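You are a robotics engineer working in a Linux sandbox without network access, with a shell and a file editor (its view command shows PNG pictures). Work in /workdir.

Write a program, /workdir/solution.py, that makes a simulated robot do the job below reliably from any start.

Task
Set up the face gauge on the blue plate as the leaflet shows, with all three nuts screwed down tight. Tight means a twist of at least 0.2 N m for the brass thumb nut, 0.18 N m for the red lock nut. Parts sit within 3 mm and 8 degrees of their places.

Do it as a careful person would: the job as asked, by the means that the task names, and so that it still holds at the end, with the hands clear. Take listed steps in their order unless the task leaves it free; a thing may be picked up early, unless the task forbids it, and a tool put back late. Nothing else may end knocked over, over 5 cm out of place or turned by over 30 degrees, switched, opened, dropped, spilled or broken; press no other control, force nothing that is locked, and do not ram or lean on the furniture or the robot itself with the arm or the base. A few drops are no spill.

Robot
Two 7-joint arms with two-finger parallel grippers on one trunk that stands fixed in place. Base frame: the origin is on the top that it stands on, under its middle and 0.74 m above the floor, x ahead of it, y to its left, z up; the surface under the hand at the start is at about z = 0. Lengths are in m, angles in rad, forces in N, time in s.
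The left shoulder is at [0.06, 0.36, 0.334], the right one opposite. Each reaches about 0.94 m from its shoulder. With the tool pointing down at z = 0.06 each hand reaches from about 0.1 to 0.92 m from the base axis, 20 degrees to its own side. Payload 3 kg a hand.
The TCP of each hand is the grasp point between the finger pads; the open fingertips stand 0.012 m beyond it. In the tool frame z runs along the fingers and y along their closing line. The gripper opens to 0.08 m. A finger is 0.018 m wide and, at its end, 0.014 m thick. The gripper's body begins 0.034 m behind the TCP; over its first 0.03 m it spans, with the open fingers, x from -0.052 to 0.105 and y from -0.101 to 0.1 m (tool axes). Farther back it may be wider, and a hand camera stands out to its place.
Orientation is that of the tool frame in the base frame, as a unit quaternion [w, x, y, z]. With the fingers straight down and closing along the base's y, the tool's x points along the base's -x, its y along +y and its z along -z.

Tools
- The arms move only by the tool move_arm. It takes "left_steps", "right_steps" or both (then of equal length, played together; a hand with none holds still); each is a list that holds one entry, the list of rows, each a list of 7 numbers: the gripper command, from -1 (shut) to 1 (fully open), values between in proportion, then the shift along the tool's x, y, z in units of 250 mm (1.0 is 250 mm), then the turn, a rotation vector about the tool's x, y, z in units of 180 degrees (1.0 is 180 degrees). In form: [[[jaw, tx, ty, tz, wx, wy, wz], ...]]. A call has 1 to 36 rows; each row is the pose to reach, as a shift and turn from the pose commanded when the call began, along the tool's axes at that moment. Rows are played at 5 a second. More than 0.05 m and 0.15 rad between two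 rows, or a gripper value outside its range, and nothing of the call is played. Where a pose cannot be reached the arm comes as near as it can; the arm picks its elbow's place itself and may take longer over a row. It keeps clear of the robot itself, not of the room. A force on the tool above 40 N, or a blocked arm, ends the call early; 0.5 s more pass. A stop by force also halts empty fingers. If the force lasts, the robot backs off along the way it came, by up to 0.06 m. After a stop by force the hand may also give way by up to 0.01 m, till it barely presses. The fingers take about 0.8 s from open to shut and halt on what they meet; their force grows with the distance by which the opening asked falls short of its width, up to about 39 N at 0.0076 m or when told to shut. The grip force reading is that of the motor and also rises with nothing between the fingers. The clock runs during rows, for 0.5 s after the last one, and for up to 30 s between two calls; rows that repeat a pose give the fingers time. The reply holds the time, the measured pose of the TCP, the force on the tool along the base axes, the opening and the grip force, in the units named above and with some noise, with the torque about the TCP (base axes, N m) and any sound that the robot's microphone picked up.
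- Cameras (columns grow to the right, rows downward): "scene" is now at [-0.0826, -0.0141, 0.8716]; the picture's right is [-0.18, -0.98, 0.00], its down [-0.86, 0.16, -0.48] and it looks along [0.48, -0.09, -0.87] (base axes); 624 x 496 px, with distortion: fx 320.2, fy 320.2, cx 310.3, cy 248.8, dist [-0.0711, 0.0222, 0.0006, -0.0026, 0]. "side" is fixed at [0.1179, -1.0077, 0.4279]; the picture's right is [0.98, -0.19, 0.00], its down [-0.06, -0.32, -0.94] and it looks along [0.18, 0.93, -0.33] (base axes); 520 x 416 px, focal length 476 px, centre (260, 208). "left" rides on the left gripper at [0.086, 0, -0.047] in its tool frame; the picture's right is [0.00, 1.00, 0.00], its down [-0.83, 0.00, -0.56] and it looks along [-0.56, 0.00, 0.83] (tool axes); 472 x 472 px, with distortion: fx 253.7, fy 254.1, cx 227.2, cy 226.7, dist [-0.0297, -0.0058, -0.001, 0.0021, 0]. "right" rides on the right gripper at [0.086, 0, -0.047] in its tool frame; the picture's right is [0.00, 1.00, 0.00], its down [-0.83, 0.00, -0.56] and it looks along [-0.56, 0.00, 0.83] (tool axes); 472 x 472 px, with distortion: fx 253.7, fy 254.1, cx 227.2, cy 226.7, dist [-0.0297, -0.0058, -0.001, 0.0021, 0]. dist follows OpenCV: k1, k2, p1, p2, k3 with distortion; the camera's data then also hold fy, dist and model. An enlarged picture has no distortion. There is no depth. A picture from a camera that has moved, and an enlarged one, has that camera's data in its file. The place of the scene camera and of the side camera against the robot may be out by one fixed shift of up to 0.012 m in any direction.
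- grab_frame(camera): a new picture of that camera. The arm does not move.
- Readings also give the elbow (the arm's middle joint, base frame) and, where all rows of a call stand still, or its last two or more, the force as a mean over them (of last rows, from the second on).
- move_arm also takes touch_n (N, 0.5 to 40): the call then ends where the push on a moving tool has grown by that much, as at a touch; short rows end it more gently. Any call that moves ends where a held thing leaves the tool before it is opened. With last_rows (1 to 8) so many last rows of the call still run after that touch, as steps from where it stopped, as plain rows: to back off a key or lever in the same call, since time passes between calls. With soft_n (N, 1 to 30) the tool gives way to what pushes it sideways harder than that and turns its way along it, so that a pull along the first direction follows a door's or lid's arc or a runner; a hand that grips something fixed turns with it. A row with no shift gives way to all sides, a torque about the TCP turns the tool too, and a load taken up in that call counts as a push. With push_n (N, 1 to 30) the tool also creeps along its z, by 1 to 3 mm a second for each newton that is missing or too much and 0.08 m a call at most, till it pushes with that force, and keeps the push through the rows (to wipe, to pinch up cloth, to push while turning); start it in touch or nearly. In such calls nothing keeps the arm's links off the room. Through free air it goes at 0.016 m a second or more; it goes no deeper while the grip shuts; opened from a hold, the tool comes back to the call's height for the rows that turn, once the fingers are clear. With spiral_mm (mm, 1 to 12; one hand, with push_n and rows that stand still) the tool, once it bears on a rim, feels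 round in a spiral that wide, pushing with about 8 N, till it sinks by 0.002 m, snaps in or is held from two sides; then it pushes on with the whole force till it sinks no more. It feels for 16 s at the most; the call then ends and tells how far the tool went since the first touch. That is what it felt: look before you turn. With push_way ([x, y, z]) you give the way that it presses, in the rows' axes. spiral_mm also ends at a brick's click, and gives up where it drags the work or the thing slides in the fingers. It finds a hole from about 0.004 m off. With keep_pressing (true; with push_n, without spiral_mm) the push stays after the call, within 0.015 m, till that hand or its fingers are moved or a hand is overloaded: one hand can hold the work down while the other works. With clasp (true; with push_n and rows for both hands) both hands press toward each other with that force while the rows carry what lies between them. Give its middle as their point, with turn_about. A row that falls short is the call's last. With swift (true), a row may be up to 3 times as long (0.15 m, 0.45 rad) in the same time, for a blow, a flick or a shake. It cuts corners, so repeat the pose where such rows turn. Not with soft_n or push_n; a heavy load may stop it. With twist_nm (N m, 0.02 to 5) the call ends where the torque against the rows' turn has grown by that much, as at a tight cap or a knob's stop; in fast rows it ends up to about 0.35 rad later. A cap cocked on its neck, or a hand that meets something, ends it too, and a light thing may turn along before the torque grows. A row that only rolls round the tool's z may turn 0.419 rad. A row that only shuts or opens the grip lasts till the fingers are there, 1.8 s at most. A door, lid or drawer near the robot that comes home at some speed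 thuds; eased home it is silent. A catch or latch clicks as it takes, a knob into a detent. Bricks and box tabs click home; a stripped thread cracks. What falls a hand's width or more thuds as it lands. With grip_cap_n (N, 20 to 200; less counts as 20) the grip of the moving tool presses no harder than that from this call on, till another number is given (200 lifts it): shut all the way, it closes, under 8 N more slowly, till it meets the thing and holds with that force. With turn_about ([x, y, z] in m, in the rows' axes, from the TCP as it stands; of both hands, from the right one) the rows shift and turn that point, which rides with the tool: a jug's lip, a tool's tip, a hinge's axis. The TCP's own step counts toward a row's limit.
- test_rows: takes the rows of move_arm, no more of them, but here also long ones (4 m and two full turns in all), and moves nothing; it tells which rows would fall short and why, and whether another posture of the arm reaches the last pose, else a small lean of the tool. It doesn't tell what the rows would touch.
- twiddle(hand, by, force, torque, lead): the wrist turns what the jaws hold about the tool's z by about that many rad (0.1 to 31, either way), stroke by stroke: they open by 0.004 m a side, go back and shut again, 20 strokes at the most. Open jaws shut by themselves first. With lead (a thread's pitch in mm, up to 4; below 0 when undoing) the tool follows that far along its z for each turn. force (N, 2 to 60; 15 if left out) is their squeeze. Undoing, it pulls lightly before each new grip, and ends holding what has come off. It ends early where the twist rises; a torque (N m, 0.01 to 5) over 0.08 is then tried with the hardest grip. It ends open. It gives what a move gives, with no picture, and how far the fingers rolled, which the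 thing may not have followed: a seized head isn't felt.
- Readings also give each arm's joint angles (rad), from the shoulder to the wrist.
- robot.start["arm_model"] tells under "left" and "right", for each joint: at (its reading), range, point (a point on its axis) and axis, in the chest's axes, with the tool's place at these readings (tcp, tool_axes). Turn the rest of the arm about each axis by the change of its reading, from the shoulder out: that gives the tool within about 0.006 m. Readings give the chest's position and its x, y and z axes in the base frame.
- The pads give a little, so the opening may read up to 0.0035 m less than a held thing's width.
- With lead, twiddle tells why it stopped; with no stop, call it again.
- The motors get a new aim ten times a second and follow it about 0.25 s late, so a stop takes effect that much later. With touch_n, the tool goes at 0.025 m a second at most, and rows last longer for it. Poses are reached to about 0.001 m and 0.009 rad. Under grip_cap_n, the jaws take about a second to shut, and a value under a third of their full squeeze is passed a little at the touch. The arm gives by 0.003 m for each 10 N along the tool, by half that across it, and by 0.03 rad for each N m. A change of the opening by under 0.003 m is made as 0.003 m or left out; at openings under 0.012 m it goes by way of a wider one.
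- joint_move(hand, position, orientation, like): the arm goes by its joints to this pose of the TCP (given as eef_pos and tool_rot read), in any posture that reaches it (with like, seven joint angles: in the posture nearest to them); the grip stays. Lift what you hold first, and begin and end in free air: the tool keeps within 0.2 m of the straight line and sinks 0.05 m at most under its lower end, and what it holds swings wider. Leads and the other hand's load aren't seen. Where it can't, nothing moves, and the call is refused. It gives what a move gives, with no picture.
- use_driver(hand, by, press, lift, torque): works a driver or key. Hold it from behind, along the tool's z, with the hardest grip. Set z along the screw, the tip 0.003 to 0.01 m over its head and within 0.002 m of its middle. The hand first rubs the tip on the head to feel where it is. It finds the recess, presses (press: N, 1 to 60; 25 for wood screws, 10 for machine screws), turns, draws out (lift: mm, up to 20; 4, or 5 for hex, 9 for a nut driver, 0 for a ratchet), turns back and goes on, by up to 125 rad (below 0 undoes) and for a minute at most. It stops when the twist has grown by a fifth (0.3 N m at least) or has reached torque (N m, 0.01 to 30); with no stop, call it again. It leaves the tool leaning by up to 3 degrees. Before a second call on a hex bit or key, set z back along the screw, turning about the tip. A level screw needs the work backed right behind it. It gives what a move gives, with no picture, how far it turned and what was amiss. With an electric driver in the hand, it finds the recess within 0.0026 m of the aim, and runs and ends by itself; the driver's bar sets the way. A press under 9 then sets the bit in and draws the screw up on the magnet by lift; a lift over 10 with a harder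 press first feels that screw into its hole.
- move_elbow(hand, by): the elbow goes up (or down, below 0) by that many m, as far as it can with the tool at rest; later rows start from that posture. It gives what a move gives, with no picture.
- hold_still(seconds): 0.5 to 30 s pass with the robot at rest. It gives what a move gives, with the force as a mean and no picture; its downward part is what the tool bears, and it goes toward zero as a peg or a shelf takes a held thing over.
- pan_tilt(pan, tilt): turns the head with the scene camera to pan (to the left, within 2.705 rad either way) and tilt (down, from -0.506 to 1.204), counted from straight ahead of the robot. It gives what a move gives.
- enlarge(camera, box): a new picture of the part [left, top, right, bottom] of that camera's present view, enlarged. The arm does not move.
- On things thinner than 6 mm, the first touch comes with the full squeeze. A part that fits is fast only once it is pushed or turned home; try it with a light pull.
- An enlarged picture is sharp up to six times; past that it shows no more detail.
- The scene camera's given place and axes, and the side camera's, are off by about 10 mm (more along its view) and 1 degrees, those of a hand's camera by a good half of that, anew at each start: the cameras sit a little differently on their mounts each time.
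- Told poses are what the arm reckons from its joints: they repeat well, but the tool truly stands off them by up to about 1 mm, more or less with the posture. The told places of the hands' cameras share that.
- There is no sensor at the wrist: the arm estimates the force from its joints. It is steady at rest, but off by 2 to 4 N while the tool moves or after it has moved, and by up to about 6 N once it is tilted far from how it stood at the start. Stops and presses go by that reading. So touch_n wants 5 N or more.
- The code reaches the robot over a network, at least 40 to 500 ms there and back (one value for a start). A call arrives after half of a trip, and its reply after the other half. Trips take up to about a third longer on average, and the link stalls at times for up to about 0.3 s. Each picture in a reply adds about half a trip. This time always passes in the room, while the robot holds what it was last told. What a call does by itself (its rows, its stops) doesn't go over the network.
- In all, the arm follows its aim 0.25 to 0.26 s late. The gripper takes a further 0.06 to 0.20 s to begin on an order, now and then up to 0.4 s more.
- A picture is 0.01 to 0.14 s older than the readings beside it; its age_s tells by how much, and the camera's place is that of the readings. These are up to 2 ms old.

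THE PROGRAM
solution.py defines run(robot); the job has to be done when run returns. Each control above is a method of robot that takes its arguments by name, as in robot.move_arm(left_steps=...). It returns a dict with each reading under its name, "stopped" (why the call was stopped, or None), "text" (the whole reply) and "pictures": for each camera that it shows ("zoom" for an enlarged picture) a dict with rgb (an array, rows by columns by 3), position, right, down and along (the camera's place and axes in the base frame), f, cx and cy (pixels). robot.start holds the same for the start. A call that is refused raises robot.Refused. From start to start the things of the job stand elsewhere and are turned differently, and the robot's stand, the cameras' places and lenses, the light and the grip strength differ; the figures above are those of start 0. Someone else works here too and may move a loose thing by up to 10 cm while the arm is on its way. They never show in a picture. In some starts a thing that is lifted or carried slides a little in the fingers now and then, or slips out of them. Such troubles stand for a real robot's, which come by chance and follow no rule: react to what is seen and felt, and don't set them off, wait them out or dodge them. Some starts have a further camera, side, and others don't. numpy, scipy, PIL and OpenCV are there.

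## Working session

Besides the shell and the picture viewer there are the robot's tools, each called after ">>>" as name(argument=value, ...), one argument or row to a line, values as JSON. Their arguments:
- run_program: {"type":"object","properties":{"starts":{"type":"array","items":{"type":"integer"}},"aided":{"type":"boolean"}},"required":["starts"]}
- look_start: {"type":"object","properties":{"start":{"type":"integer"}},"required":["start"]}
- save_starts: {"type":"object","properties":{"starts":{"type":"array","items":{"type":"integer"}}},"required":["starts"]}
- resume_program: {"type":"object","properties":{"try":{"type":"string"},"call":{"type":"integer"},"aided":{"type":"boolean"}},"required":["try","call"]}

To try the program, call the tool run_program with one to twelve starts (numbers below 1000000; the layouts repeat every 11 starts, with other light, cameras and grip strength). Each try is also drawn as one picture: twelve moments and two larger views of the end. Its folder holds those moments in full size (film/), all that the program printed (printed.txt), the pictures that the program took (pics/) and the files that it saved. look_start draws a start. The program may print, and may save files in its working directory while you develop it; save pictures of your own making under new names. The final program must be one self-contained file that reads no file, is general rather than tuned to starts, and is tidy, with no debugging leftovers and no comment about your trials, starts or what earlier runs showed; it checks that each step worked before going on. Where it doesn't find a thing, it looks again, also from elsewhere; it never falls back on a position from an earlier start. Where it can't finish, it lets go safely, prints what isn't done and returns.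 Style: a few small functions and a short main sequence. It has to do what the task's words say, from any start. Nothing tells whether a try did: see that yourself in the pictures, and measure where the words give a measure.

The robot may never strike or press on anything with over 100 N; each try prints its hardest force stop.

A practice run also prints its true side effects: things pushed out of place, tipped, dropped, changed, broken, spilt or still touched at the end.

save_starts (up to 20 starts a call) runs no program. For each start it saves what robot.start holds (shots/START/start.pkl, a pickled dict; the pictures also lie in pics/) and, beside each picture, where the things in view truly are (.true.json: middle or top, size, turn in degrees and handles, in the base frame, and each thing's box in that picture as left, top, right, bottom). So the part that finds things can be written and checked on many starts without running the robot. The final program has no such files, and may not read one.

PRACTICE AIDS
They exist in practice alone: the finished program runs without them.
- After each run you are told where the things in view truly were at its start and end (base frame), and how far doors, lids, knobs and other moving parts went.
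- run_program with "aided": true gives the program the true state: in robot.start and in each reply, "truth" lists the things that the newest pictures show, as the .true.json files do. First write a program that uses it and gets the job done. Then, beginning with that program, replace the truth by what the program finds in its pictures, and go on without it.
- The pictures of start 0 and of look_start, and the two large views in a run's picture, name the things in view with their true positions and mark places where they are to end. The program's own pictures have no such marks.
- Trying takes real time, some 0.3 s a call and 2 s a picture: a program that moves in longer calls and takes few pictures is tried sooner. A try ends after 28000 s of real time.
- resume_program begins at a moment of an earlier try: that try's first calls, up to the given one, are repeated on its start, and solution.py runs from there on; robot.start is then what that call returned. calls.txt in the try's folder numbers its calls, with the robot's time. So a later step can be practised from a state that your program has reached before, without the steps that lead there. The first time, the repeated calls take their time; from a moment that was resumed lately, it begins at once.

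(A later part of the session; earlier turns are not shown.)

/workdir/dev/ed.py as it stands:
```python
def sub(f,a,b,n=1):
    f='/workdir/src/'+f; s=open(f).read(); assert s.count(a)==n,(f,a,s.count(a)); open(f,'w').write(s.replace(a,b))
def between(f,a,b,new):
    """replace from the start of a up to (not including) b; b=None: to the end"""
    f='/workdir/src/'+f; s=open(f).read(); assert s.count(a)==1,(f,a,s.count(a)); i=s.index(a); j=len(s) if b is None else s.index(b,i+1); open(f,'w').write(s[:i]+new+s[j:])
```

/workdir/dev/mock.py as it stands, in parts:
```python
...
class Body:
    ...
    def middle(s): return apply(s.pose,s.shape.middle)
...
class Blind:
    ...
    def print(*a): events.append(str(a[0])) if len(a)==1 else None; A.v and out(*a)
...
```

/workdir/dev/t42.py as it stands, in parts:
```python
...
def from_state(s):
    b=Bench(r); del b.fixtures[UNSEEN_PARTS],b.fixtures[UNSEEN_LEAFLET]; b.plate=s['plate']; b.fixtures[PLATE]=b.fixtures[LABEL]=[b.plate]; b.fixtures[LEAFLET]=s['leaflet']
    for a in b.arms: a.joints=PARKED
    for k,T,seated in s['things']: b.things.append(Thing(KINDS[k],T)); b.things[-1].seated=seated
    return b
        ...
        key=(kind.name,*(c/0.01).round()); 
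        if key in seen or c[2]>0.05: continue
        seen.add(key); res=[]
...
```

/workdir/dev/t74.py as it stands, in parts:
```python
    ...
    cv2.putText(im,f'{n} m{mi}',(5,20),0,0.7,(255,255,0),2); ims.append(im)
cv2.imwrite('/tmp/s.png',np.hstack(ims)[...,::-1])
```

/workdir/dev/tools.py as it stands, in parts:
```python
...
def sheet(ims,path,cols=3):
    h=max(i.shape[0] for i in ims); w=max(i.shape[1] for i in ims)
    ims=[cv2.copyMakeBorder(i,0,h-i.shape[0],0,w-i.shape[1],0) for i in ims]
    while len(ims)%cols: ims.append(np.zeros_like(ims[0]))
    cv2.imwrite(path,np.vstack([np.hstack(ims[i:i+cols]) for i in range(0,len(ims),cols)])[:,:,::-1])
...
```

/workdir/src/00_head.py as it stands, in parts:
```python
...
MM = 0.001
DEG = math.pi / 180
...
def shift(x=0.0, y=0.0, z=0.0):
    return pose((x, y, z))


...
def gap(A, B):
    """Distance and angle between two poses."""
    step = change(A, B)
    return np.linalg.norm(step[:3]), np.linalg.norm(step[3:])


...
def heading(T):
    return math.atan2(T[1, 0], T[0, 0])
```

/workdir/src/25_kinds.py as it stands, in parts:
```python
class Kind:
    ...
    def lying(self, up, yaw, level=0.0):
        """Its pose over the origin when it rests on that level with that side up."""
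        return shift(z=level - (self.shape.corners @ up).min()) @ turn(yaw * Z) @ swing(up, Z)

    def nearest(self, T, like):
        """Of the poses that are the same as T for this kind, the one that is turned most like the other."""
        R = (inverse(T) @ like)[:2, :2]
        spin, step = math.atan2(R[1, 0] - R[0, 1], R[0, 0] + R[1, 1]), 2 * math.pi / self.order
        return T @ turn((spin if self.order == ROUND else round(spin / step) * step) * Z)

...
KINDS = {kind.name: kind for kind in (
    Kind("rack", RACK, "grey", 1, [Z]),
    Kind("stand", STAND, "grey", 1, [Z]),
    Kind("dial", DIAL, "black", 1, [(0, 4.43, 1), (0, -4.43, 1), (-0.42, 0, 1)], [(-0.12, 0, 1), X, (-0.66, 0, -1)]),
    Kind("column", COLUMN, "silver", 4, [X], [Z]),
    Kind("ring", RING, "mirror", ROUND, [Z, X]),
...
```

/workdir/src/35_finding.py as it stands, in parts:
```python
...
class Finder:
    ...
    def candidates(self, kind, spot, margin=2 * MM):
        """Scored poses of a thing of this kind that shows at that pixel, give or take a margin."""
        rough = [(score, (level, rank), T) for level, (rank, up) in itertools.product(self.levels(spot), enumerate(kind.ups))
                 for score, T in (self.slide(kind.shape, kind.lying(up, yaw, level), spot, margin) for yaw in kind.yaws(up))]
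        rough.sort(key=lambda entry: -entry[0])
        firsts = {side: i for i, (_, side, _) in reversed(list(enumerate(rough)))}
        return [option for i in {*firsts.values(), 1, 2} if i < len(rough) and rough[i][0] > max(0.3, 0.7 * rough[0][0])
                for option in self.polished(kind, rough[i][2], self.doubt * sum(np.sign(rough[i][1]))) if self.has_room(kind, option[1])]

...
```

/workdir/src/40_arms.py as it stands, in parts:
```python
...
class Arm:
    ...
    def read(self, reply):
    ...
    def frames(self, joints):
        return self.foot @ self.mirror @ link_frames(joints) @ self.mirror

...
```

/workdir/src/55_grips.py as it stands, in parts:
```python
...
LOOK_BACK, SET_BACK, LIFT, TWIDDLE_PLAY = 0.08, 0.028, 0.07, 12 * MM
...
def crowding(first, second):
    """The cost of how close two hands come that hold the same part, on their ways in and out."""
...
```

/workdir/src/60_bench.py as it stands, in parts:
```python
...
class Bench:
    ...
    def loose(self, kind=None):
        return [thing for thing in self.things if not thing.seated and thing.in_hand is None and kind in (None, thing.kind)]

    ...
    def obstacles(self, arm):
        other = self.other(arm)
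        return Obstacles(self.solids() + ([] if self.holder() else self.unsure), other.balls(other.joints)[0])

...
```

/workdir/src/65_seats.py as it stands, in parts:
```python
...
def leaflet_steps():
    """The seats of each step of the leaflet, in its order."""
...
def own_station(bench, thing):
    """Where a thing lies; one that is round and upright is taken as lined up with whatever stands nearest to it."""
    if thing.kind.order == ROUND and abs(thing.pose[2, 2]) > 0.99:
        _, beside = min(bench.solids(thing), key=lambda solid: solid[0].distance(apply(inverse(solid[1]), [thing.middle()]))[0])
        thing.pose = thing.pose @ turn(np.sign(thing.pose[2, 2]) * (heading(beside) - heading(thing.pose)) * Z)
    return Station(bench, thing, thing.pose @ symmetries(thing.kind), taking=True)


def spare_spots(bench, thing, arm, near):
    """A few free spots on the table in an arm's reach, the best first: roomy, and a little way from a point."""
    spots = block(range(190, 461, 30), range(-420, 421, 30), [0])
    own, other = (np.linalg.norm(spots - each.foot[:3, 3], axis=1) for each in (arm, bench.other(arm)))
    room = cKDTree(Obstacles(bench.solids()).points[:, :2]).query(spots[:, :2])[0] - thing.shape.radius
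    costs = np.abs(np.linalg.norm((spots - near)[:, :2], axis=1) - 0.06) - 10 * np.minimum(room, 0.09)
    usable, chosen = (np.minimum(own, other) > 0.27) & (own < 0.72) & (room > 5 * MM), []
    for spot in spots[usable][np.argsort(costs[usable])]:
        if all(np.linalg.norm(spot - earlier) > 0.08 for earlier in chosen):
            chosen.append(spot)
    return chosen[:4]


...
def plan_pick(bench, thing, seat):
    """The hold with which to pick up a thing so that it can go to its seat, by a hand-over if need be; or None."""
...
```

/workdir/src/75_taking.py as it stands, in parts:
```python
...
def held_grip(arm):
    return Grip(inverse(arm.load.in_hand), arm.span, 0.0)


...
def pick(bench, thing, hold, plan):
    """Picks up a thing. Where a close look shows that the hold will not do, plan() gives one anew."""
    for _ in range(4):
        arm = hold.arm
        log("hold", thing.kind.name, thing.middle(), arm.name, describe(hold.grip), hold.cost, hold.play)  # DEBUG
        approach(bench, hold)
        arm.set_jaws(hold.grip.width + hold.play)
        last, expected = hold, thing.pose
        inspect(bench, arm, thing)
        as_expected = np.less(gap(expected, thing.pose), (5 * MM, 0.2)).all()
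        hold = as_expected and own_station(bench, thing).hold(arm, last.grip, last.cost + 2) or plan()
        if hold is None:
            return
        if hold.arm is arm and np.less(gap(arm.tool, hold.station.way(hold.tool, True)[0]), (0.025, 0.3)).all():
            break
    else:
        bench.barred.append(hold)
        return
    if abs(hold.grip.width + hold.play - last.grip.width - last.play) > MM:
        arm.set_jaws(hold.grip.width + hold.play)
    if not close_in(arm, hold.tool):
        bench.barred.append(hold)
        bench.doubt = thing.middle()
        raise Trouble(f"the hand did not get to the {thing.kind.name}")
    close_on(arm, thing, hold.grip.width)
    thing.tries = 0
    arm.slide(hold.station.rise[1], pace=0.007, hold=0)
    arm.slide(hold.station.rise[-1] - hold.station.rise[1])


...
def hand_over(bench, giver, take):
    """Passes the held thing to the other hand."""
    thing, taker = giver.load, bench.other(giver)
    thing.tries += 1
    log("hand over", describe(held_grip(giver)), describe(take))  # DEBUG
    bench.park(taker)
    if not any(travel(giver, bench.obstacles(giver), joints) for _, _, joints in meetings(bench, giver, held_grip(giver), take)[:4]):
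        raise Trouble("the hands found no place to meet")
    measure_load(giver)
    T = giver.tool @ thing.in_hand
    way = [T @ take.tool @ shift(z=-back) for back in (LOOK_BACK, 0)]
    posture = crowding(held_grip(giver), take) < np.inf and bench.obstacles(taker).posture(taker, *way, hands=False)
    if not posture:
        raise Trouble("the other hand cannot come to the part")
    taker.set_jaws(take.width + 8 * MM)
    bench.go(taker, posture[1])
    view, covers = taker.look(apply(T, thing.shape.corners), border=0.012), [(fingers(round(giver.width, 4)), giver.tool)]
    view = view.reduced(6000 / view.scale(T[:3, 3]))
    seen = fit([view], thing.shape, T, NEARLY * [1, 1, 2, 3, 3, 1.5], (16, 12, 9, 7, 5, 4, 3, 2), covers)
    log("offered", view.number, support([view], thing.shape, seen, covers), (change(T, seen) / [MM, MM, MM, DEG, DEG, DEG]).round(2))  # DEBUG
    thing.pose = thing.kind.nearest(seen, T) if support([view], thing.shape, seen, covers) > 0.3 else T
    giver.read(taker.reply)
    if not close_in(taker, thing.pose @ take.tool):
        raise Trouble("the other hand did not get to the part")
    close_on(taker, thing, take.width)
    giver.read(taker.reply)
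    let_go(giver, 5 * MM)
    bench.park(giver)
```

```bash
cd /workdir; export OMP_NUM_THREADS=1; kill -- -$(cat /tmp/bash_jobs.1000/89e9a15d7b3a/pid) 2>/dev/null
sed -i 's/if key in seen or c\[2\]>0.05: continue/if key in seen or c[2]>0.05 or (os.environ.get("VIEW") and m[1]!=os.environ["VIEW"]): continue/' dev/t42.py
python - <<'EOF'
exec(open('/workdir/dev/ed.py').read())
sub('35_finding.py','''        return [option for i in {*firsts.values(), 1, 2} if i < len(rough) and rough[i][0] > max(0.3, 0.7 * rough[0][0])
''','''        chosen = {*firsts.values(), *range(min(8 if self.close else 3, len(rough)))}
        return [option for i in chosen if rough[i][0] > max(0.3, 0.7 * rough[0][0])
''')
sub('75_taking.py','''    T = giver.tool @ thing.in_hand
    way = [T @ take.tool @ shift(z=-back) for back in (LOOK_BACK, 0)]
    posture = crowding(held_grip(giver), take) < np.inf and bench.obstacles(taker).posture(taker, *way, hands=False)
    if not posture:
''','''    shallower = (take._replace(tool=take.tool @ shift(z=-back * MM)) for back in (0, 0.7, 1.4, 2.1))
    T, take = giver.tool @ thing.in_hand, next((grip for grip in shallower if crowding(held_grip(giver), grip) < np.inf), None)
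    posture = take and bench.obstacles(taker).posture(taker, T @ take.tool @ shift(z=-LOOK_BACK), T @ take.tool, hands=False)
    if not posture:
''')
EOF
(TRIALS=20 VIEW=21 python dev/t42.py 28 220; TRIALS=20 VIEW=18 python dev/t42.py 33 4008 4007) | cut -c1-400 & TRIALS=20 VIEW=73 python dev/t42.py 23 227 | cut -c1-400; wait
```

```text
220 21bu63(0.0) 1.3s
4008 18bu66(0.0) 1.3s
4007 18bu56(-0.0) 1.6s
  DIFF 227 73 dial [(0.71, [345.0, 156.0, 15.0], [0.5, 0.8, 0.2]), (0.72, [346.0, 157.0, 16.0], [0.5, 0.8, 0.2])]
227 73di71(0.2) 4.3s
```

```bash
cd /workdir; cat > dev/sheet.py <<'EOF'
# python dev/sheet.py RUNDIR FIRST COUNT [SIZE] -> /tmp/s.png
import sys,glob,cv2,numpy as np
S=int(sys.argv[4]) if len(sys.argv)>4 else 200; n=1600//S; ims=[]
for f in sorted(glob.glob(f'{sys.argv[1]}/pics/*.png'),key=lambda f:int(f.split('/')[-1].split('_')[0]))[int(sys.argv[2]):][:int(sys.argv[3])]:
    im=cv2.resize(cv2.imread(f),(S,S),interpolation=cv2.INTER_AREA); cv2.putText(im,f.split('/')[-1].split('_')[0],(3,16),0,0.55,(0,255,255),2); ims.append(im)
while len(ims)%n: ims.append(np.zeros_like(ims[0]))
cv2.imwrite(sys.argv[5] if len(sys.argv)>5 else '/tmp/s.png',np.vstack([np.hstack(ims[i:i+n]) for i in range(0,len(ims),n)]))
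EOF
python dev/sheet.py runs/032_start4005 40 40; python dev/sheet.py runs/032_start4010 52 24 200 /tmp/s2.png
```

```text
(no output)
```

View /tmp/s.png

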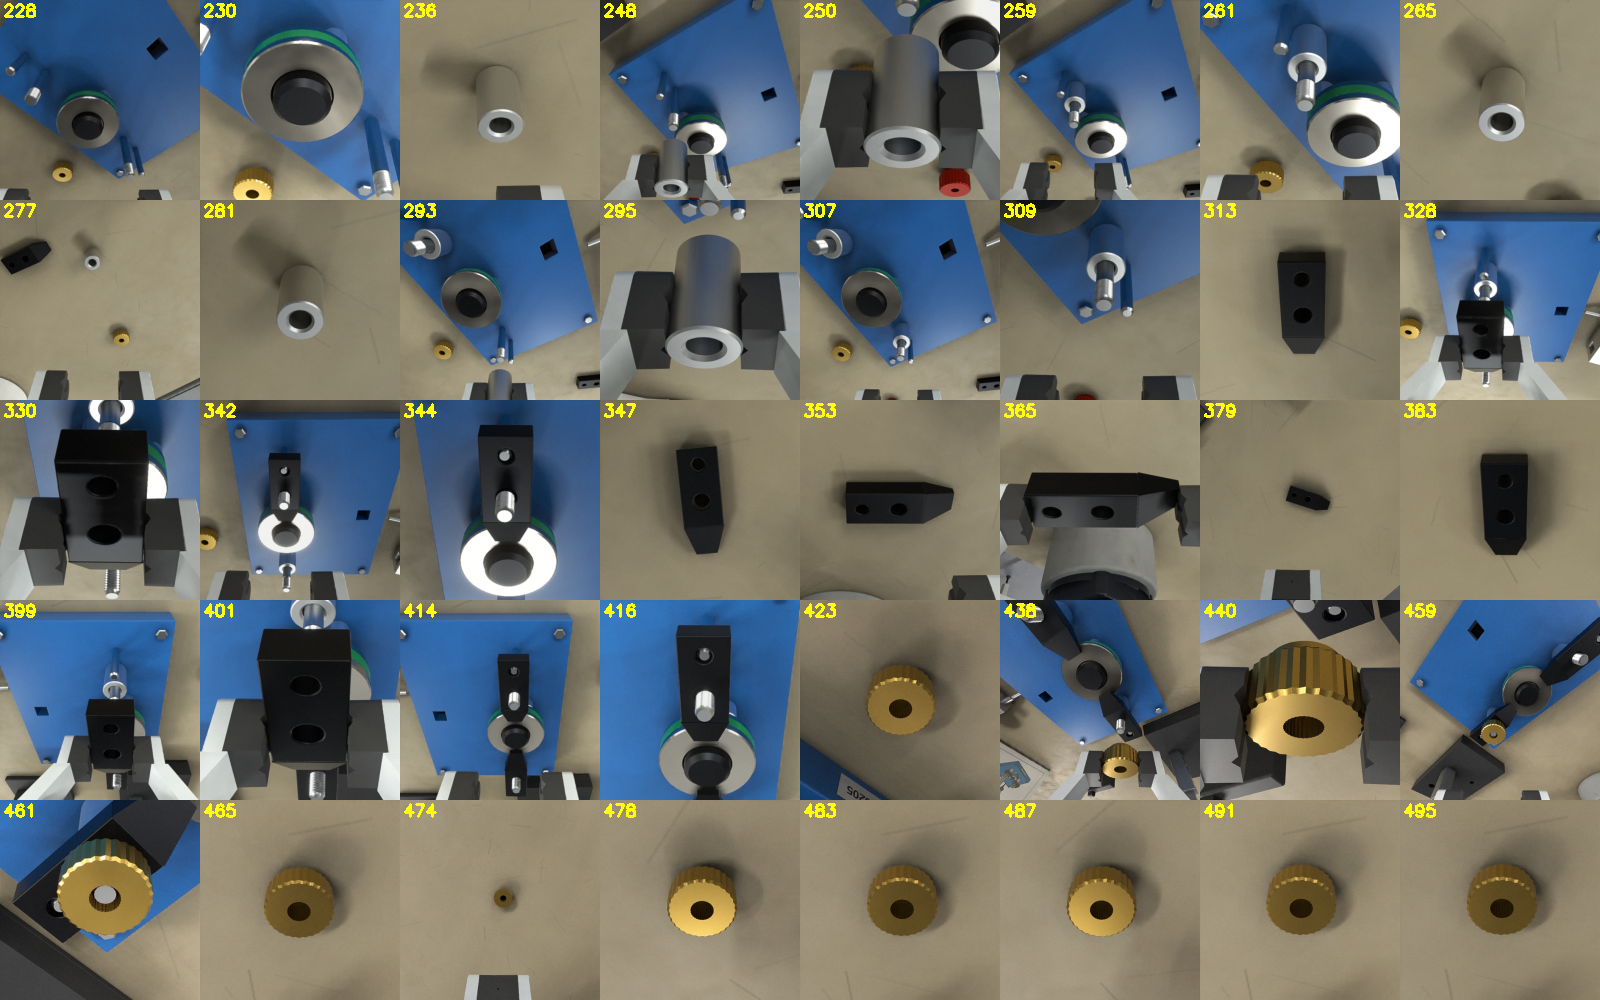

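View /tmp/s2.png

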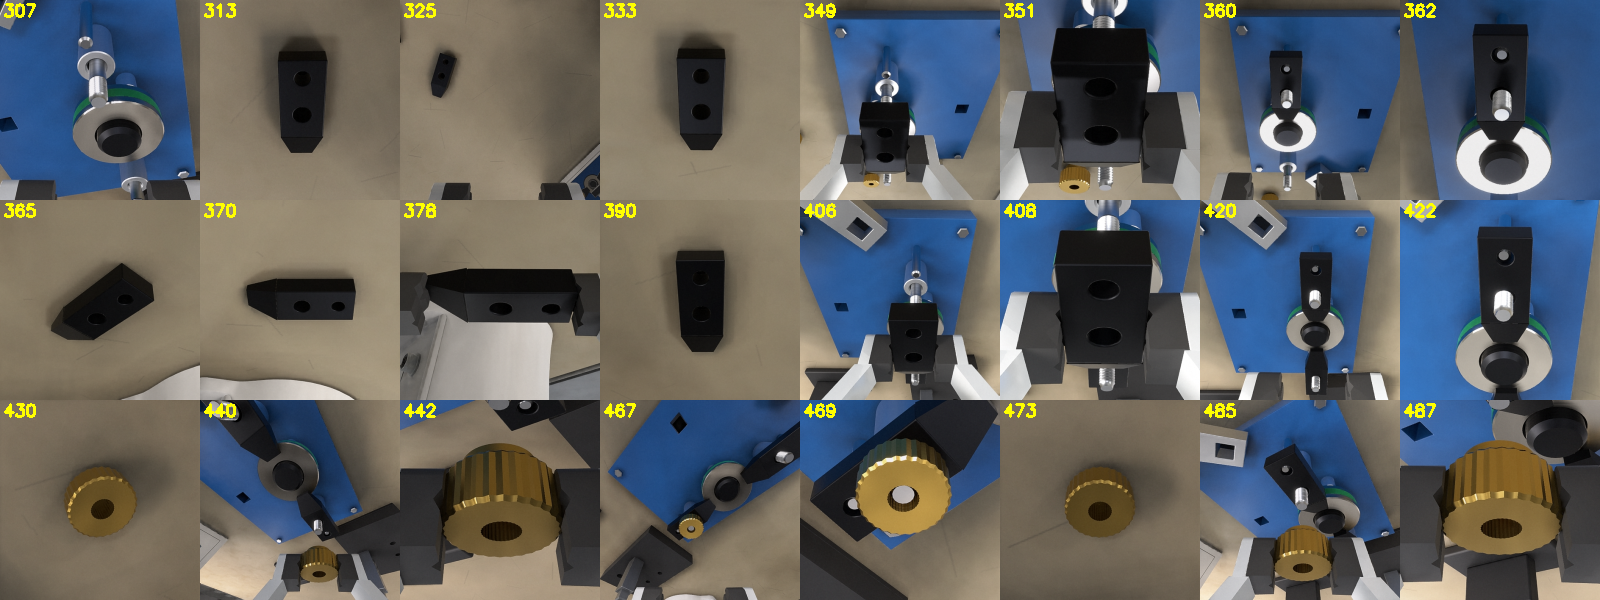

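```bash
cd /workdir; for n in 465 474 478 483 487 491 495; do cut -c1-170 runs/032_start4005/pics/${n}_zoom.json; echo; done; sed -n 425,470p runs/032_start4005/calls.txt | awk '{printf "%s %s %s; ", $1,int($2),substr($4,1,4)}'
```

```text
{"position": [0.3038, -0.4779, 0.1406], "right": [-0.6976, 0.7165, -0.0031], "down": [0.5906, 0.5774, 0.5637], "along": [0.4057, 0.3914, -0.826], "f": 946.4, "cx": 248.5,

{"position": [0.3381, -0.4453, 0.2868], "right": [-0.7058, 0.7084, -0.0033], "down": [0.7, 0.6981, 0.1506], "along": [0.1089, 0.104, -0.9886], "f": 474.4, "cx": 241.2, "c

{"position": [0.2783, -0.4159, 0.1409], "right": [0.0127, 0.9999, 0.0022], "down": [0.8275, -0.0118, 0.5613], "along": [0.5612, -0.0052, -0.8276], "f": 945.7, "cx": 252.2

{"position": [0.3032, -0.4769, 0.1439], "right": [-0.6939, 0.72, 0.0015], "down": [0.5961, 0.5734, 0.5621], "along": [0.4039, 0.391, -0.8271], "f": 961.9, "cx": 248.7, "c

{"position": [0.2819, -0.4382, 0.1437], "right": [-0.2455, 0.9694, 0.0013], "down": [0.8015, 0.2022, 0.5627], "along": [0.5452, 0.1392, -0.8267], "f": 954.8, "cx": 248.7,

{"position": [0.3032, -0.4767, 0.1436], "right": [-0.6946, 0.7194, 0.0013], "down": [0.5955, 0.5738, 0.5624], "along": [0.4038, 0.3914, -0.827], "f": 954.0, "cx": 246.7, 

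{"position": [0.3032, -0.4766, 0.141], "right": [-0.6946, 0.7194, 0.0014], "down": [0.5954, 0.5737, 0.5625], "along": [0.4039, 0.3915, -0.8269], "f": 946.4, "cx": 248.5, 

425 850 enla; 426 858 join; 427 859 move; 428 860 hold; 429 861 enla; 430 864 join; 431 865 move; 432 866 hold; 433 866 enla; 434 869 join; 435 870 move; 436 871 hold; 437 872 enla; 438 875 join; 439 876 move; 440 877 hold; 441 877 enla; 442 885 join; 443 886 move; 444 887 hold; 445 887 enla; 446 888 test; 447 891 move; 448 892 move; 449 894 move; 450 896 move; 451 897 move; 452 898 move; 453 904 join; 454 905 join; 455 908 move; 456 909 hold; 457 910 enla; 458 911 hold; 459 911 enla; 460 912 move; 461 913 move; 462 914 move; 463 915 move; 464 916 move; 465 918 move; 466 980 twid; 467 981 move; 468 1043 twid; 469 1044 move; 470 1081 twid; 
```

```bash
cd /workdir; sed -n 1,207p src/40_arms.py
```

```text
# ---------------------------------------------------------------- kinematics

# The right arm in modified Denavit-Hartenberg form (a, d, sign of the twist); the left is its mirror image.
LINKS = ((0, 0.333, 0), (0, 0, -1), (0, 0.316, 1), (0.0825, 0, 1), (-0.0825, 0.384, -1), (0, 0, 1), (0.088, 0, 1))
JOINT_SIGN = np.array([1, 1, 1, -1, 1, -1, 1])
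JOINT_ZERO = np.array([0, 0, 0, 0, 0, math.pi, math.pi / 4])
FLANGE_TO_TOOL = shift(z=0.207) @ turn(135 * DEG * Z)
# Balls that cover the links: link, centre in its frame, radius.
BALLS = np.array([
    (0, 0, 0, -.19, .06), (0, 0, 0, -.13, .06), (0, 0, -.03, -.07, .06), (0, 0, -.06, 0, .06),
    (1, 0, 0, .06, .06), (1, 0, 0, 0, .06), (1, 0, -.07, .03, .06), (1, 0, -.13, 0, .06), (1, 0, -.19, 0, .06),
    (2, 0, 0, -.06, .06), (2, .04, .02, -.03, .06), (2, .0825, .055, 0, .058),
    (3, 0, 0, .055, .058), (3, 0, 0, 0, .058), (3, -.04, .04, .02, .058), (3, -.0825, .1, 0, .058),
    (4, 0, 0, -.22, .058), (4, 0, .05, -.18, .045), (4, 0, .08, -.13, .035), (4, 0, .085, -.07, .035),
    (4, 0, .075, 0, .055), (5, 0, 0, 0, .052), (5, .045, 0, 0, .05), (5, .088, .035, 0, .047),
    (5, .088, -.01, 0, .05), (6, 0, 0, .07, .048)])
BALL_LINK, BALL_RADIUS = BALLS[:, 0].astype(int), BALLS[:, 4]
# Balls that cover a hand, for keeping the two arms apart: centre in the tool frame, radius.
HAND_BALLS = np.array([(0, y, z, r) for y in (-.07, -.025, .025, .07) for z, r in ((-.06, .036), (-.105, .042))]
                      + [(.09, 0, -.056, .022), (.055, 0, -.08, .02), (-.04, 0, -.06, .028), (0, 0, -.008, .022)])


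def link_frames(joints):
    """Frames of the seven links and the tool, on the foot of a right arm, for rows of joint readings."""
    angles = np.atleast_2d(joints) * JOINT_SIGN + JOINT_ZERO
    frames, T = [], np.eye(4)
    for theta, (a, d, twist) in zip(angles.T, LINKS):
        spin = np.tile(np.eye(4), (len(theta), 1, 1))
        spin[:, :3, :3] = spins(theta)
        T = T @ (shift(x=a) @ turn(twist * math.pi / 2 * X) @ shift(z=d)) @ spin
        frames.append(T)
    return np.stack(frames + [T @ FLANGE_TO_TOOL], 1)


def spins(angles):
    c, s, zero = np.cos(angles), np.sin(angles), np.zeros_like(angles)
    return np.stack([c, -s, zero, s, c, zero, zero, zero, zero + 1], -1).reshape(-1, 3, 3)


def solve_joints(T, rolls):
    """Joint readings (rows) that put the tool of a right arm at T, for these readings of the last joint."""
    quarter = turn(math.pi / 2 * X)[:3, :3]
    flange, q7 = T @ inverse(FLANGE_TO_TOOL), rolls + JOINT_ZERO[6]
    R6 = flange[:3, :3] @ spins(-q7) @ quarter.T
    v = np.einsum("nji,nj->ni", R6, 0.333 * Z - flange[:3, 3] + 0.088 * R6[:, :, 0])
    upper, fore = math.hypot(0.316, 0.0825), math.hypot(0.384, 0.0825)
    with np.errstate(invalid="ignore"):
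        q4 = np.arccos((upper ** 2 + fore ** 2 - (v * v).sum(1)) / (2 * upper * fore))
        q4 += math.atan2(0.316, 0.0825) + math.atan2(0.384, 0.0825) - 2 * math.pi
        side = np.sign(0.0825 - 0.0825 * np.cos(q4) - 0.316 * np.sin(q4))
        span = np.arccos((0.0825 * np.sin(q4) - 0.316 * np.cos(q4) - 0.384) / np.hypot(v[:, 0], v[:, 1]))
    rows = []
    for bend in (1, -1):
        q6 = (np.arctan2(v[:, 0], v[:, 1]) + bend * span) % (2 * math.pi)
        q5 = np.arctan2(side * v[:, 2], side * (v[:, 0] * np.cos(q6) - v[:, 1] * np.sin(q6)))
        R3 = R6 @ spins(-q6) @ quarter.T @ spins(-q5) @ quarter @ spins(-q4) @ quarter.T
        for lean in (1, -1):
            rows.append(np.c_[np.arctan2(lean * R3[:, 1, 2], lean * R3[:, 0, 2]), lean * np.arccos(R3[:, 2, 2].clip(-1, 1)),
                              np.arctan2(lean * R3[:, 2, 1], -lean * R3[:, 2, 0]), q4, q5, q6, q7])
    rows = np.vstack(rows)
    return (rows[np.isfinite(rows).all(1)] - JOINT_ZERO) * JOINT_SIGN


def box_distance(points, boxes):
    """The least distance from any of the points to each box; zero or less inside."""
    if not len(points):
        return np.ones(len(boxes))
    points, boxes = points.astype(np.float32).T[:, None], boxes.astype(np.float32).T[..., None]
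    beyond = np.maximum(boxes[:, 0] - points, points - boxes[:, 1])
    outside = np.square(np.maximum(beyond, 0)).sum(0)
    return (np.sqrt(outside) + np.minimum(beyond.max(0), 0)).min(1)


def box_corners(boxes):
    return np.array([list(itertools.product(*box.T)) for box in boxes])


# ---------------------------------------------------------------- the arms

DOWN = turn(math.pi * Y)
LENS_AXIS = unit(np.array([-0.562, 0, 0.827]))
LENS = pose((0.0857, 0, -0.0473), np.c_[Y, np.cross(LENS_AXIS, Y), LENS_AXIS])
WIDE_OPEN, SHUT = 0.08, 0.0
# Where an idle arm waits: out to its side, or up high when the other has work before its foot.
PARKED, RAISED = np.array([(-1.15, -0.35, 0, 2.2, 0, 1.29, -0.4), (0.2, -0.6, 0, 1.55, 0, 1.6, 0)])


class Arm:
    """One arm with its hand and camera: what it can reach, and its plain moves."""

    def __init__(self, robot, name):
        self.robot, self.name = robot, name
        model = robot.start["arm_model"][name]
        self.side = 1 if name == "left" else -1
        self.mirror = np.diag([1, -self.side, 1, 1])
        self.foot = shift(*np.add(robot.start["chest position"], model["point"][0]) - 0.333 * Z)
        self.limits = np.array(model["range"])
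        self.mount, self.load, self.span, self.jaws = np.eye(4), None, 0.0, WIDE_OPEN
        self.read(robot.start)

    def read(self, reply):
        w, *xyz = reply[f"{self.name}_tool_rot"]
        self.tool = pose(reply[f"{self.name}_eef_pos"], Rotation.from_quat([*xyz, w]).as_matrix())
        self.joints = np.array(reply[f"{self.name}_joint angles"])
        self.width = reply[f"{self.name}_width"]
        self.force = np.array(reply[f"{self.name}_contact_force"])  # DEBUG
        self.reply = reply
        if self.load and self.width < 2.5 * MM:
            thing, self.load = self.load, None
            raise Lost(thing, self.tool[:3, 3], f"the {thing.kind.name} is not in the fingers")
        if self.load and not self.spans(self.span):
            self.span = self.width + MM
            raise Slid(f"the {self.load.kind.name} has slid in the fingers")
        return reply

    def spans(self, width):
        """Whether the jaws stand as they do on a thing of that width; the pads give a little."""
        return width - 4.2 * MM < self.width < width + 2.5 * MM

    def frames(self, joints):
        return self.foot @ self.mirror @ link_frames(joints) @ self.mirror

    def balls(self, joints):
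        """Centres of the balls that cover the links and the hand, for rows of joint readings."""
        frames = self.frames(joints)
        local = np.c_[np.vstack([BALLS[:, 1:4] @ self.mirror[:3, :3], HAND_BALLS[:, :3]]), np.ones(len(ALL_RADII))]
        return np.einsum("nbij,bj->nbi", frames[:, ALL_LINKS, :3], local)

    def is_at(self, joints):
        return np.abs(self.joints - joints).max() < 0.3

    def aside(self, point):
        """The posture in which this arm leaves the most room for the other to work at a point."""
        x, y, _ = point - self.foot[:3, 3]
        return RAISED if math.hypot(x, y) < 0.3 and -self.side * y < 1.8 * x else PARKED

    def slack(self, joints):
        """How far each joint is from the ends of its range."""
        return np.minimum(joints - self.limits[:, 0], self.limits[:, 1] - joints)

    def postures(self, T, rolls=np.linspace(-3.58, 2.02, 113)):
        joints = solve_joints(self.mirror @ inverse(self.foot) @ T @ self.mirror, rolls)
        return joints[self.slack(joints).min(1) > 0.02]

    def strain(self, joints):
        """How awkward postures are: near the ends of the joints, or with the elbow and forearm rolled."""
        cramped = np.square(np.maximum(0.35 - self.slack(joints), 0)).sum(-1)
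        return 20 * cramped + np.square(joints) @ [0.05, 0, 0.3, 0, 0.3, 0, 0]

    def follow(self, joints, T):
        """The posture at T that the arm comes to from a posture close by, or None."""
        options = self.postures(T, joints[6] + np.linspace(-0.55, 0.55, 113))
        steps = np.linalg.norm(options - joints, axis=1)
        return options[steps.argmin()] if len(options) and steps.min() < 0.9 else None

    def rows(self, targets, jaws=None, pace=0.03, hold=1):
        """Rows of move_arm that take the tool through the targets in straight lines."""
        grip = float(np.clip((self.jaws if jaws is None else jaws) / 0.04 - 1, -1, 1))
        rows, last = [], np.zeros(6)
        for T in targets:
            goal = change(np.eye(4), inverse(self.tool) @ T)
            count = max(1, math.ceil(max(np.linalg.norm((goal - last)[:3]) / pace, np.linalg.norm((goal - last)[3:]) / 0.12)))
            rows += [last + (goal - last) * (i + 1) / count for i in range(count)]
            last = goal
        return [[grip, *(row[:3] / 0.25).tolist(), *(row[3:] / math.pi).tolist()] for row in rows + [last] * hold]

    def play(self, rows, **options):
        return self.read(self.robot.move_arm(**{f"{self.name}_steps": [rows]}, **options))

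    def move(self, *targets, pace=0.03, hold=1, **options):
        """Moves in straight lines; tells whether the arm got through unstopped."""
        return not self.play(self.rows(targets, pace=pace, hold=hold), **options)["stopped"]

    def can_move(self, *targets):
        return "every row" in self.robot.test_rows(**{f"{self.name}_steps": [self.rows(targets, hold=0)]})["text"]

    def slide(self, step, **options):
        """Shifts the tool without any turn, which the joints follow more finely."""
        return self.move(pose(step) @ self.tool, **options)

    def settle(self, T, point=(0, 0, 0)):
        """Shifts the tool till a point of its frame is where the pose T would have it."""
        for _ in range(4):
            miss = apply(T, point) - apply(self.tool, point)
            if np.linalg.norm(miss) < 0.35 * MM:
                return
            self.slide(0.8 * miss)

    def set_jaws(self, opening, **options):
        self.jaws = opening
        self.play(self.rows([self.tool]), **options)

    def jump(self, joints):
        """Goes by the joints to a posture; tells whether the robot took the order and got there."""
        T = self.frames(joints)[0, -1]
        *xyz, w = Rotation.from_matrix(T[:3, :3]).as_quat().tolist()
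        try:
            self.read(self.robot.joint_move(hand=self.name, position=T[:3, 3].tolist(), orientation=[w, *xyz],
                                            like=joints.tolist()))
        except self.robot.Refused:
            log(self.name, "refused", str(__import__("sys").exception())[:30], self.joints.round(2), joints.round(2))  # DEBUG
            return False
        if gap(self.tool, T)[0] > 0.003 or self.reply["stopped"] or np.abs(self.joints - joints).max() > 0.15: log(self.name, "jump short", self.reply["stopped"], (change(T, self.tool) / [MM, MM, MM, DEG, DEG, DEG]).round(1), joints.round(2), self.joints.round(2), brief(self.reply))  # DEBUG
        return gap(self.tool, T)[0] < 0.01
```

```bash
cd /workdir; export OMP_NUM_THREADS=1; ls runs/028_start221/state_* | tr '\n' ' '; cat > dev/t76.py <<'EOF'
exec(open('/workdir/dev/t42.py').read().split("if __name__")[0])
log=lambda *a:None
f=sorted(glob.glob('runs/028_start221/state_*.pkl'),key=lambda f:int(f.split('_')[-1][:-4]))[-1]
s=pickle.load(open(f,'rb')); b=from_state(s)
th=min(b.loose(KINDS['brass nut']),key=lambda t:t.middle()[1]); print(th.middle())
seat=leaflet_steps()[5][1]
hold=plan_pick(b,th,seat)
for i in range(6):
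    arm=hold.arm; arm.joints=hold.joints; arm.tool=arm.frames(hold.joints)[0,-1]
    print(arm.name,round(heading(hold.tool)/DEG),hold.tool[:3,3].round(4),round(hold.cost,3),hold.joints.round(2))
    th.pose=th.kind.nearest(shift(*th.middle()[:2]+rng.normal(size=2)*0.0003)@th.kind.lying(Z,rng.uniform(0,6)),th.pose)
    hold=own_station(b,th).hold(arm,hold.grip,hold.cost+2)
EOF
python dev/t76.py
```

```text
runs/028_start221/state_133.pkl runs/028_start221/state_163.pkl runs/028_start221/state_199.pkl runs/028_start221/state_230.pkl runs/028_start221/state_264.pkl runs/028_start221/state_294.pkl runs/028_start221/state_34.pkl runs/028_start221/state_65.pkl runs/028_start221/state_97.pkl [ 0.36492581 -0.41908409  0.0075005 ]
right -136 [ 0.3649 -0.4191  0.0165] 0.975 [-0.18 -0.08 -0.01  3.   -0.    0.23 -0.96]
right -151 [ 0.365  -0.4188  0.0165] 0.838 [-0.13 -0.1  -0.07  3.   -0.03  0.24 -0.68]
right 149 [ 0.3646 -0.4186  0.0165] 0.888 [-0.16 -0.1  -0.04  3.   -0.02  0.24  0.36]
right 149 [ 0.3645 -0.4184  0.0165] 0.848 [-0.16 -0.1  -0.04  3.   -0.01  0.24  0.36]
right 149 [ 0.3646 -0.4184  0.0165] 0.846 [-0.16 -0.1  -0.04  3.   -0.01  0.24  0.36]
right 89 [ 0.3643 -0.4184  0.0165] 0.897 [-0.15 -0.1  -0.05  3.   -0.02  0.24  1.41]
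```

```bash
cd /workdir; export OMP_NUM_THREADS=1; python - <<'EOF'
exec(open('/workdir/dev/ed.py').read())
sub('65_seats.py','''def spare_spots(bench''','''def same_hold(bench, thing, hold):
    """A hold set right for where the thing really lies, with the hand turned no more than need be; or None."""
    station = own_station(bench, thing)
    station.costs = np.array([gap(T @ hold.grip.tool, hold.tool)[1] for T in station.poses])
    return station.hold(hold.arm, hold.grip, hold.cost + 2)


def spare_spots(bench''')
sub('75_taking.py','as_expected and own_station(bench, thing).hold(arm, last.grip, last.cost + 2) or plan()','as_expected and same_hold(bench, thing, last) or plan()')
EOF
sed -i 's/hold=own_station(b,th).hold(arm,hold.grip,hold.cost+2)/hold=same_hold(b,th,hold)/' dev/t76.py; python dev/t76.py
timeout 560 python -u dev/mock.py -t 1 -s 21 4 > /tmp/m1.txt 2>&1 & timeout 560 python -u dev/mock.py -t 1 -s 11 5 > /tmp/m2.txt 2>&1; wait; cut -c1-700 /tmp/m1.txt /tmp/m2.txt
```

```text
[ 0.36492581 -0.41908409  0.0075005 ]
right -136 [ 0.3649 -0.4191  0.0165] 0.975 [-0.18 -0.08 -0.01  3.   -0.    0.23 -0.96]
right -136 [ 0.365  -0.4188  0.0165] 0.95 [-0.18 -0.1  -0.01  3.   -0.    0.24 -0.96]
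right -136 [ 0.3646 -0.4186  0.0165] 0.96 [-0.18 -0.1  -0.01  3.   -0.    0.24 -0.96]
right -136 [ 0.3645 -0.4184  0.0165] 0.964 [-0.18 -0.1  -0.01  3.   -0.    0.24 -0.96]
right -136 [ 0.3646 -0.4184  0.0165] 0.962 [-0.18 -0.1  -0.01  3.   -0.    0.24 -0.96]
right -136 [ 0.3643 -0.4184  0.0165] 0.967 [-0.18 -0.1  -0.01  3.   -0.    0.24 -0.96]
L4 s21 FAILED Traceback (most recent call last):
  File "/workdir/dev/mock.py", line 157, in <module>
    t1=time.process_time(); install(bench,seat); times.append(round(time.process_time()-t1))
                            ~~~~~~~^^^^^^^^^^^^
  File "src", line 2287, in install
Trouble: the red nut could not be fitted
 317 s [2, 5, 5, 20, 10, 5, 16, 6, 3, 6, 13, 10, 3, 74] {'move': 424, 'joint': 140, 'head': 1} 
    ['hand-over button', 'button: the button is not in the fingers', 'hand-over button', 'red nut: the red nut is not in the fingers'] 
    ['slip button [ 0.218 -0.029  0.012] [ 0.  0. -1.] *1', 'laid clamp [ 0.34  -0.3    0.006] 0.2 *1', 'laid dial [ 0.37  -0.27   0.015] 0.2 *1', 'slip red nut [ 0.42  -0.004  0.008] [ 0.  0. -1.] *1', 'HAND HIT left [ 0.377 -0.009  0.117] -1.4 *1', 'laid red nut [ 0.4   -0.21   0.008] 0.2 *19']
L5 s11 OK 216 s [2, 12, 7, 9, 40, 3, 6, 6, 3, 4, 9, 73, 2, 11, 28] {'move': 212, 'joint': 89, 'head': 1} 
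    ['button: the button is not in the fingers', 'hand-over button', 'clamp: the clamp is not in the fingers'] 
    ['slip button [0.172 0.092 0.006] [1. 0. 0.] *1', 'slip clamp [ 0.195 -0.142  0.006] [0. 0. 1.] *1', 'short left [ 0.295 -0.01   0.127] *1', 'laid red nut [ 0.34  -0.27   0.008] 0.2 *1']
```

```bash
cd /workdir; export OMP_NUM_THREADS=1; timeout 570 python -u dev/mock.py -v -t 1 -s 21 4 > /tmp/m1.txt 2>&1; grep -n "red nut" /tmp/m1.txt | head -3; awk '/slip red nut|red nut is not in/{f=1} f' /tmp/m1.txt | cut -c1-220 | head -40
```

```text
126:hold red nut [0.1881, -0.0868, 0.0075] left tcp [-0.0, 0.0, 16.5] z [0.0, 0.0, -1.0] x [-1.0, 0.0, -0.0] w 25 c 1.5 0.3333 0.008
130:MOCK slip red nut [0.42, -0.004, 0.008] [0.0, 0.0, -1.0]
131:red nut: the red nut is not in the fingers
MOCK slip red nut [0.42, -0.004, 0.008] [0.0, 0.0, -1.0]
red nut: the red nut is not in the fingers
TROUBLE the red nut is not in the fingers
MOCK HAND HIT left [0.377, -0.009, 0.117] -1.4
direct None
relay (np.float64(10.427832974019724), 'tcp [-0.0, -0.0, 16.5] z [0.0, 0.0, -1.0] x [-0.0, -1.0, -0.0] w 25 c 1.5')
hold red nut [0.4198, -0.0042, 0.0075] left tcp [-1.9, 0.0, -1.2] z [0.26, 0.0, 0.97] x [1.0, 0.0, -0.3] w 25 c 2.5 3.2614 0.008
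in None [0.0, -0.0, -0.0, -0.0, -0.0, -0.0]
closed left 24.001 of 25.2 0 [0, 0, 0]
deliver None tcp [1.7, 1.0, -1.2] z [-0.22, -0.13, 0.97] x [-0.8, -0.5, -0.3] w 25 c 0.0
lowered False [0.0, -0.0, -0.3] [0, 0, 0]
MOCK laid red nut [0.4, -0.21, 0.008] 0.2
direct None
relay (np.float64(6.355415097641448), 'tcp [-0.0, -0.0, 16.5] z [0.0, 0.0, -1.0] x [-0.0, -1.0, -0.0] w 25 c 1.5')
hold red nut [0.4, -0.21, 0.0075] left tcp [0.0, 0.0, 1.5] z [-0.0, 0.0, 1.0] x [1.0, 0.0, 0.0] w 25 c 1.7 0.0659 0.008
in None [-0.0, 0.0, 0.0, -0.0, 0.0, 0.0]
closed left 24.001 of 25.2 0 [0, 0, 0]
deliver None tcp [-0.0, 0.0, 1.5] z [0.0, 0.0, 1.0] x [-0.9, -0.5, 0.0] w 25 c 0.0
lowered False [0.0, 0.0, -0.3] [0, 0, 0]
MOCK laid red nut [0.34, -0.21, 0.008] 0.2
direct None
relay (np.float64(6.350884084152224), 'tcp [-0.0, -0.0, 16.5] z [0.0, 0.0, -1.0] x [-0.0, -1.0, -0.0] w 25 c 1.5')
hold red nut [0.34, -0.21, 0.0075] left tcp [0.0, 0.0, 1.5] z [-0.0, 0.0, 1.0] x [1.0, 0.0, 0.0] w 25 c 1.7 0.0614 0.008
in None [0.0, -0.0, 0.0, 0.0, -0.0, -0.0]
closed left 23.9685 of 25.2 0 [0, 0, 0]
deliver None tcp [0.0, 0.0, 1.5] z [-0.0, 0.0, 1.0] x [-0.7, -0.7, 0.0] w 25 c 0.0
lowered False [0.0, 0.0, -0.3] [0, 0, 0]
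MOCK laid red nut [0.34, -0.27, 0.008] 0.2
direct None
relay (np.float64(6.2889420726564875), 'tcp [-0.0, -0.0, 16.5] z [0.0, 0.0, -1.0] x [-0.0, -1.0, -0.0] w 25 c 1.5')
hold red nut [0.34, -0.27, 0.0075] left tcp [0.0, 0.0, 1.5] z [-0.0, 0.0, 1.0] x [1.0, 0.0, 0.0] w 25 c 1.7 0.0633 0.008
in None [0.0, 0.0, 0.0, -0.0, 0.0, 0.0]
closed left 23.9685 of 25.2 0 [0, 0, 0]
deliver None tcp [-0.0, 0.0, 1.5] z [-0.0, 0.0, 1.0] x [-0.7, -0.7, 0.0] w 25 c 0.0
lowered False [0.0, -0.0, -0.3] [0, 0, 0]
MOCK laid red nut [0.34, -0.21, 0.008] 0.2
direct None
relay (np.float64(6.284402875293694), 'tcp [-0.0, -0.0, 16.5] z [0.0, 0.0, -1.0] x [-0.0, -1.0, -0.0] w 25 c 1.5')
hold red nut [0.34, -0.21, 0.0075] left tcp [0.0, 0.0, 1.5] z [-0.0, 0.0, 1.0] x [1.0, 0.0, 0.0] w 25 c 1.7 0.0587 0.008
in None [-0.0, 0.0, -0.0, -0.0, -0.0, -0.0]
```

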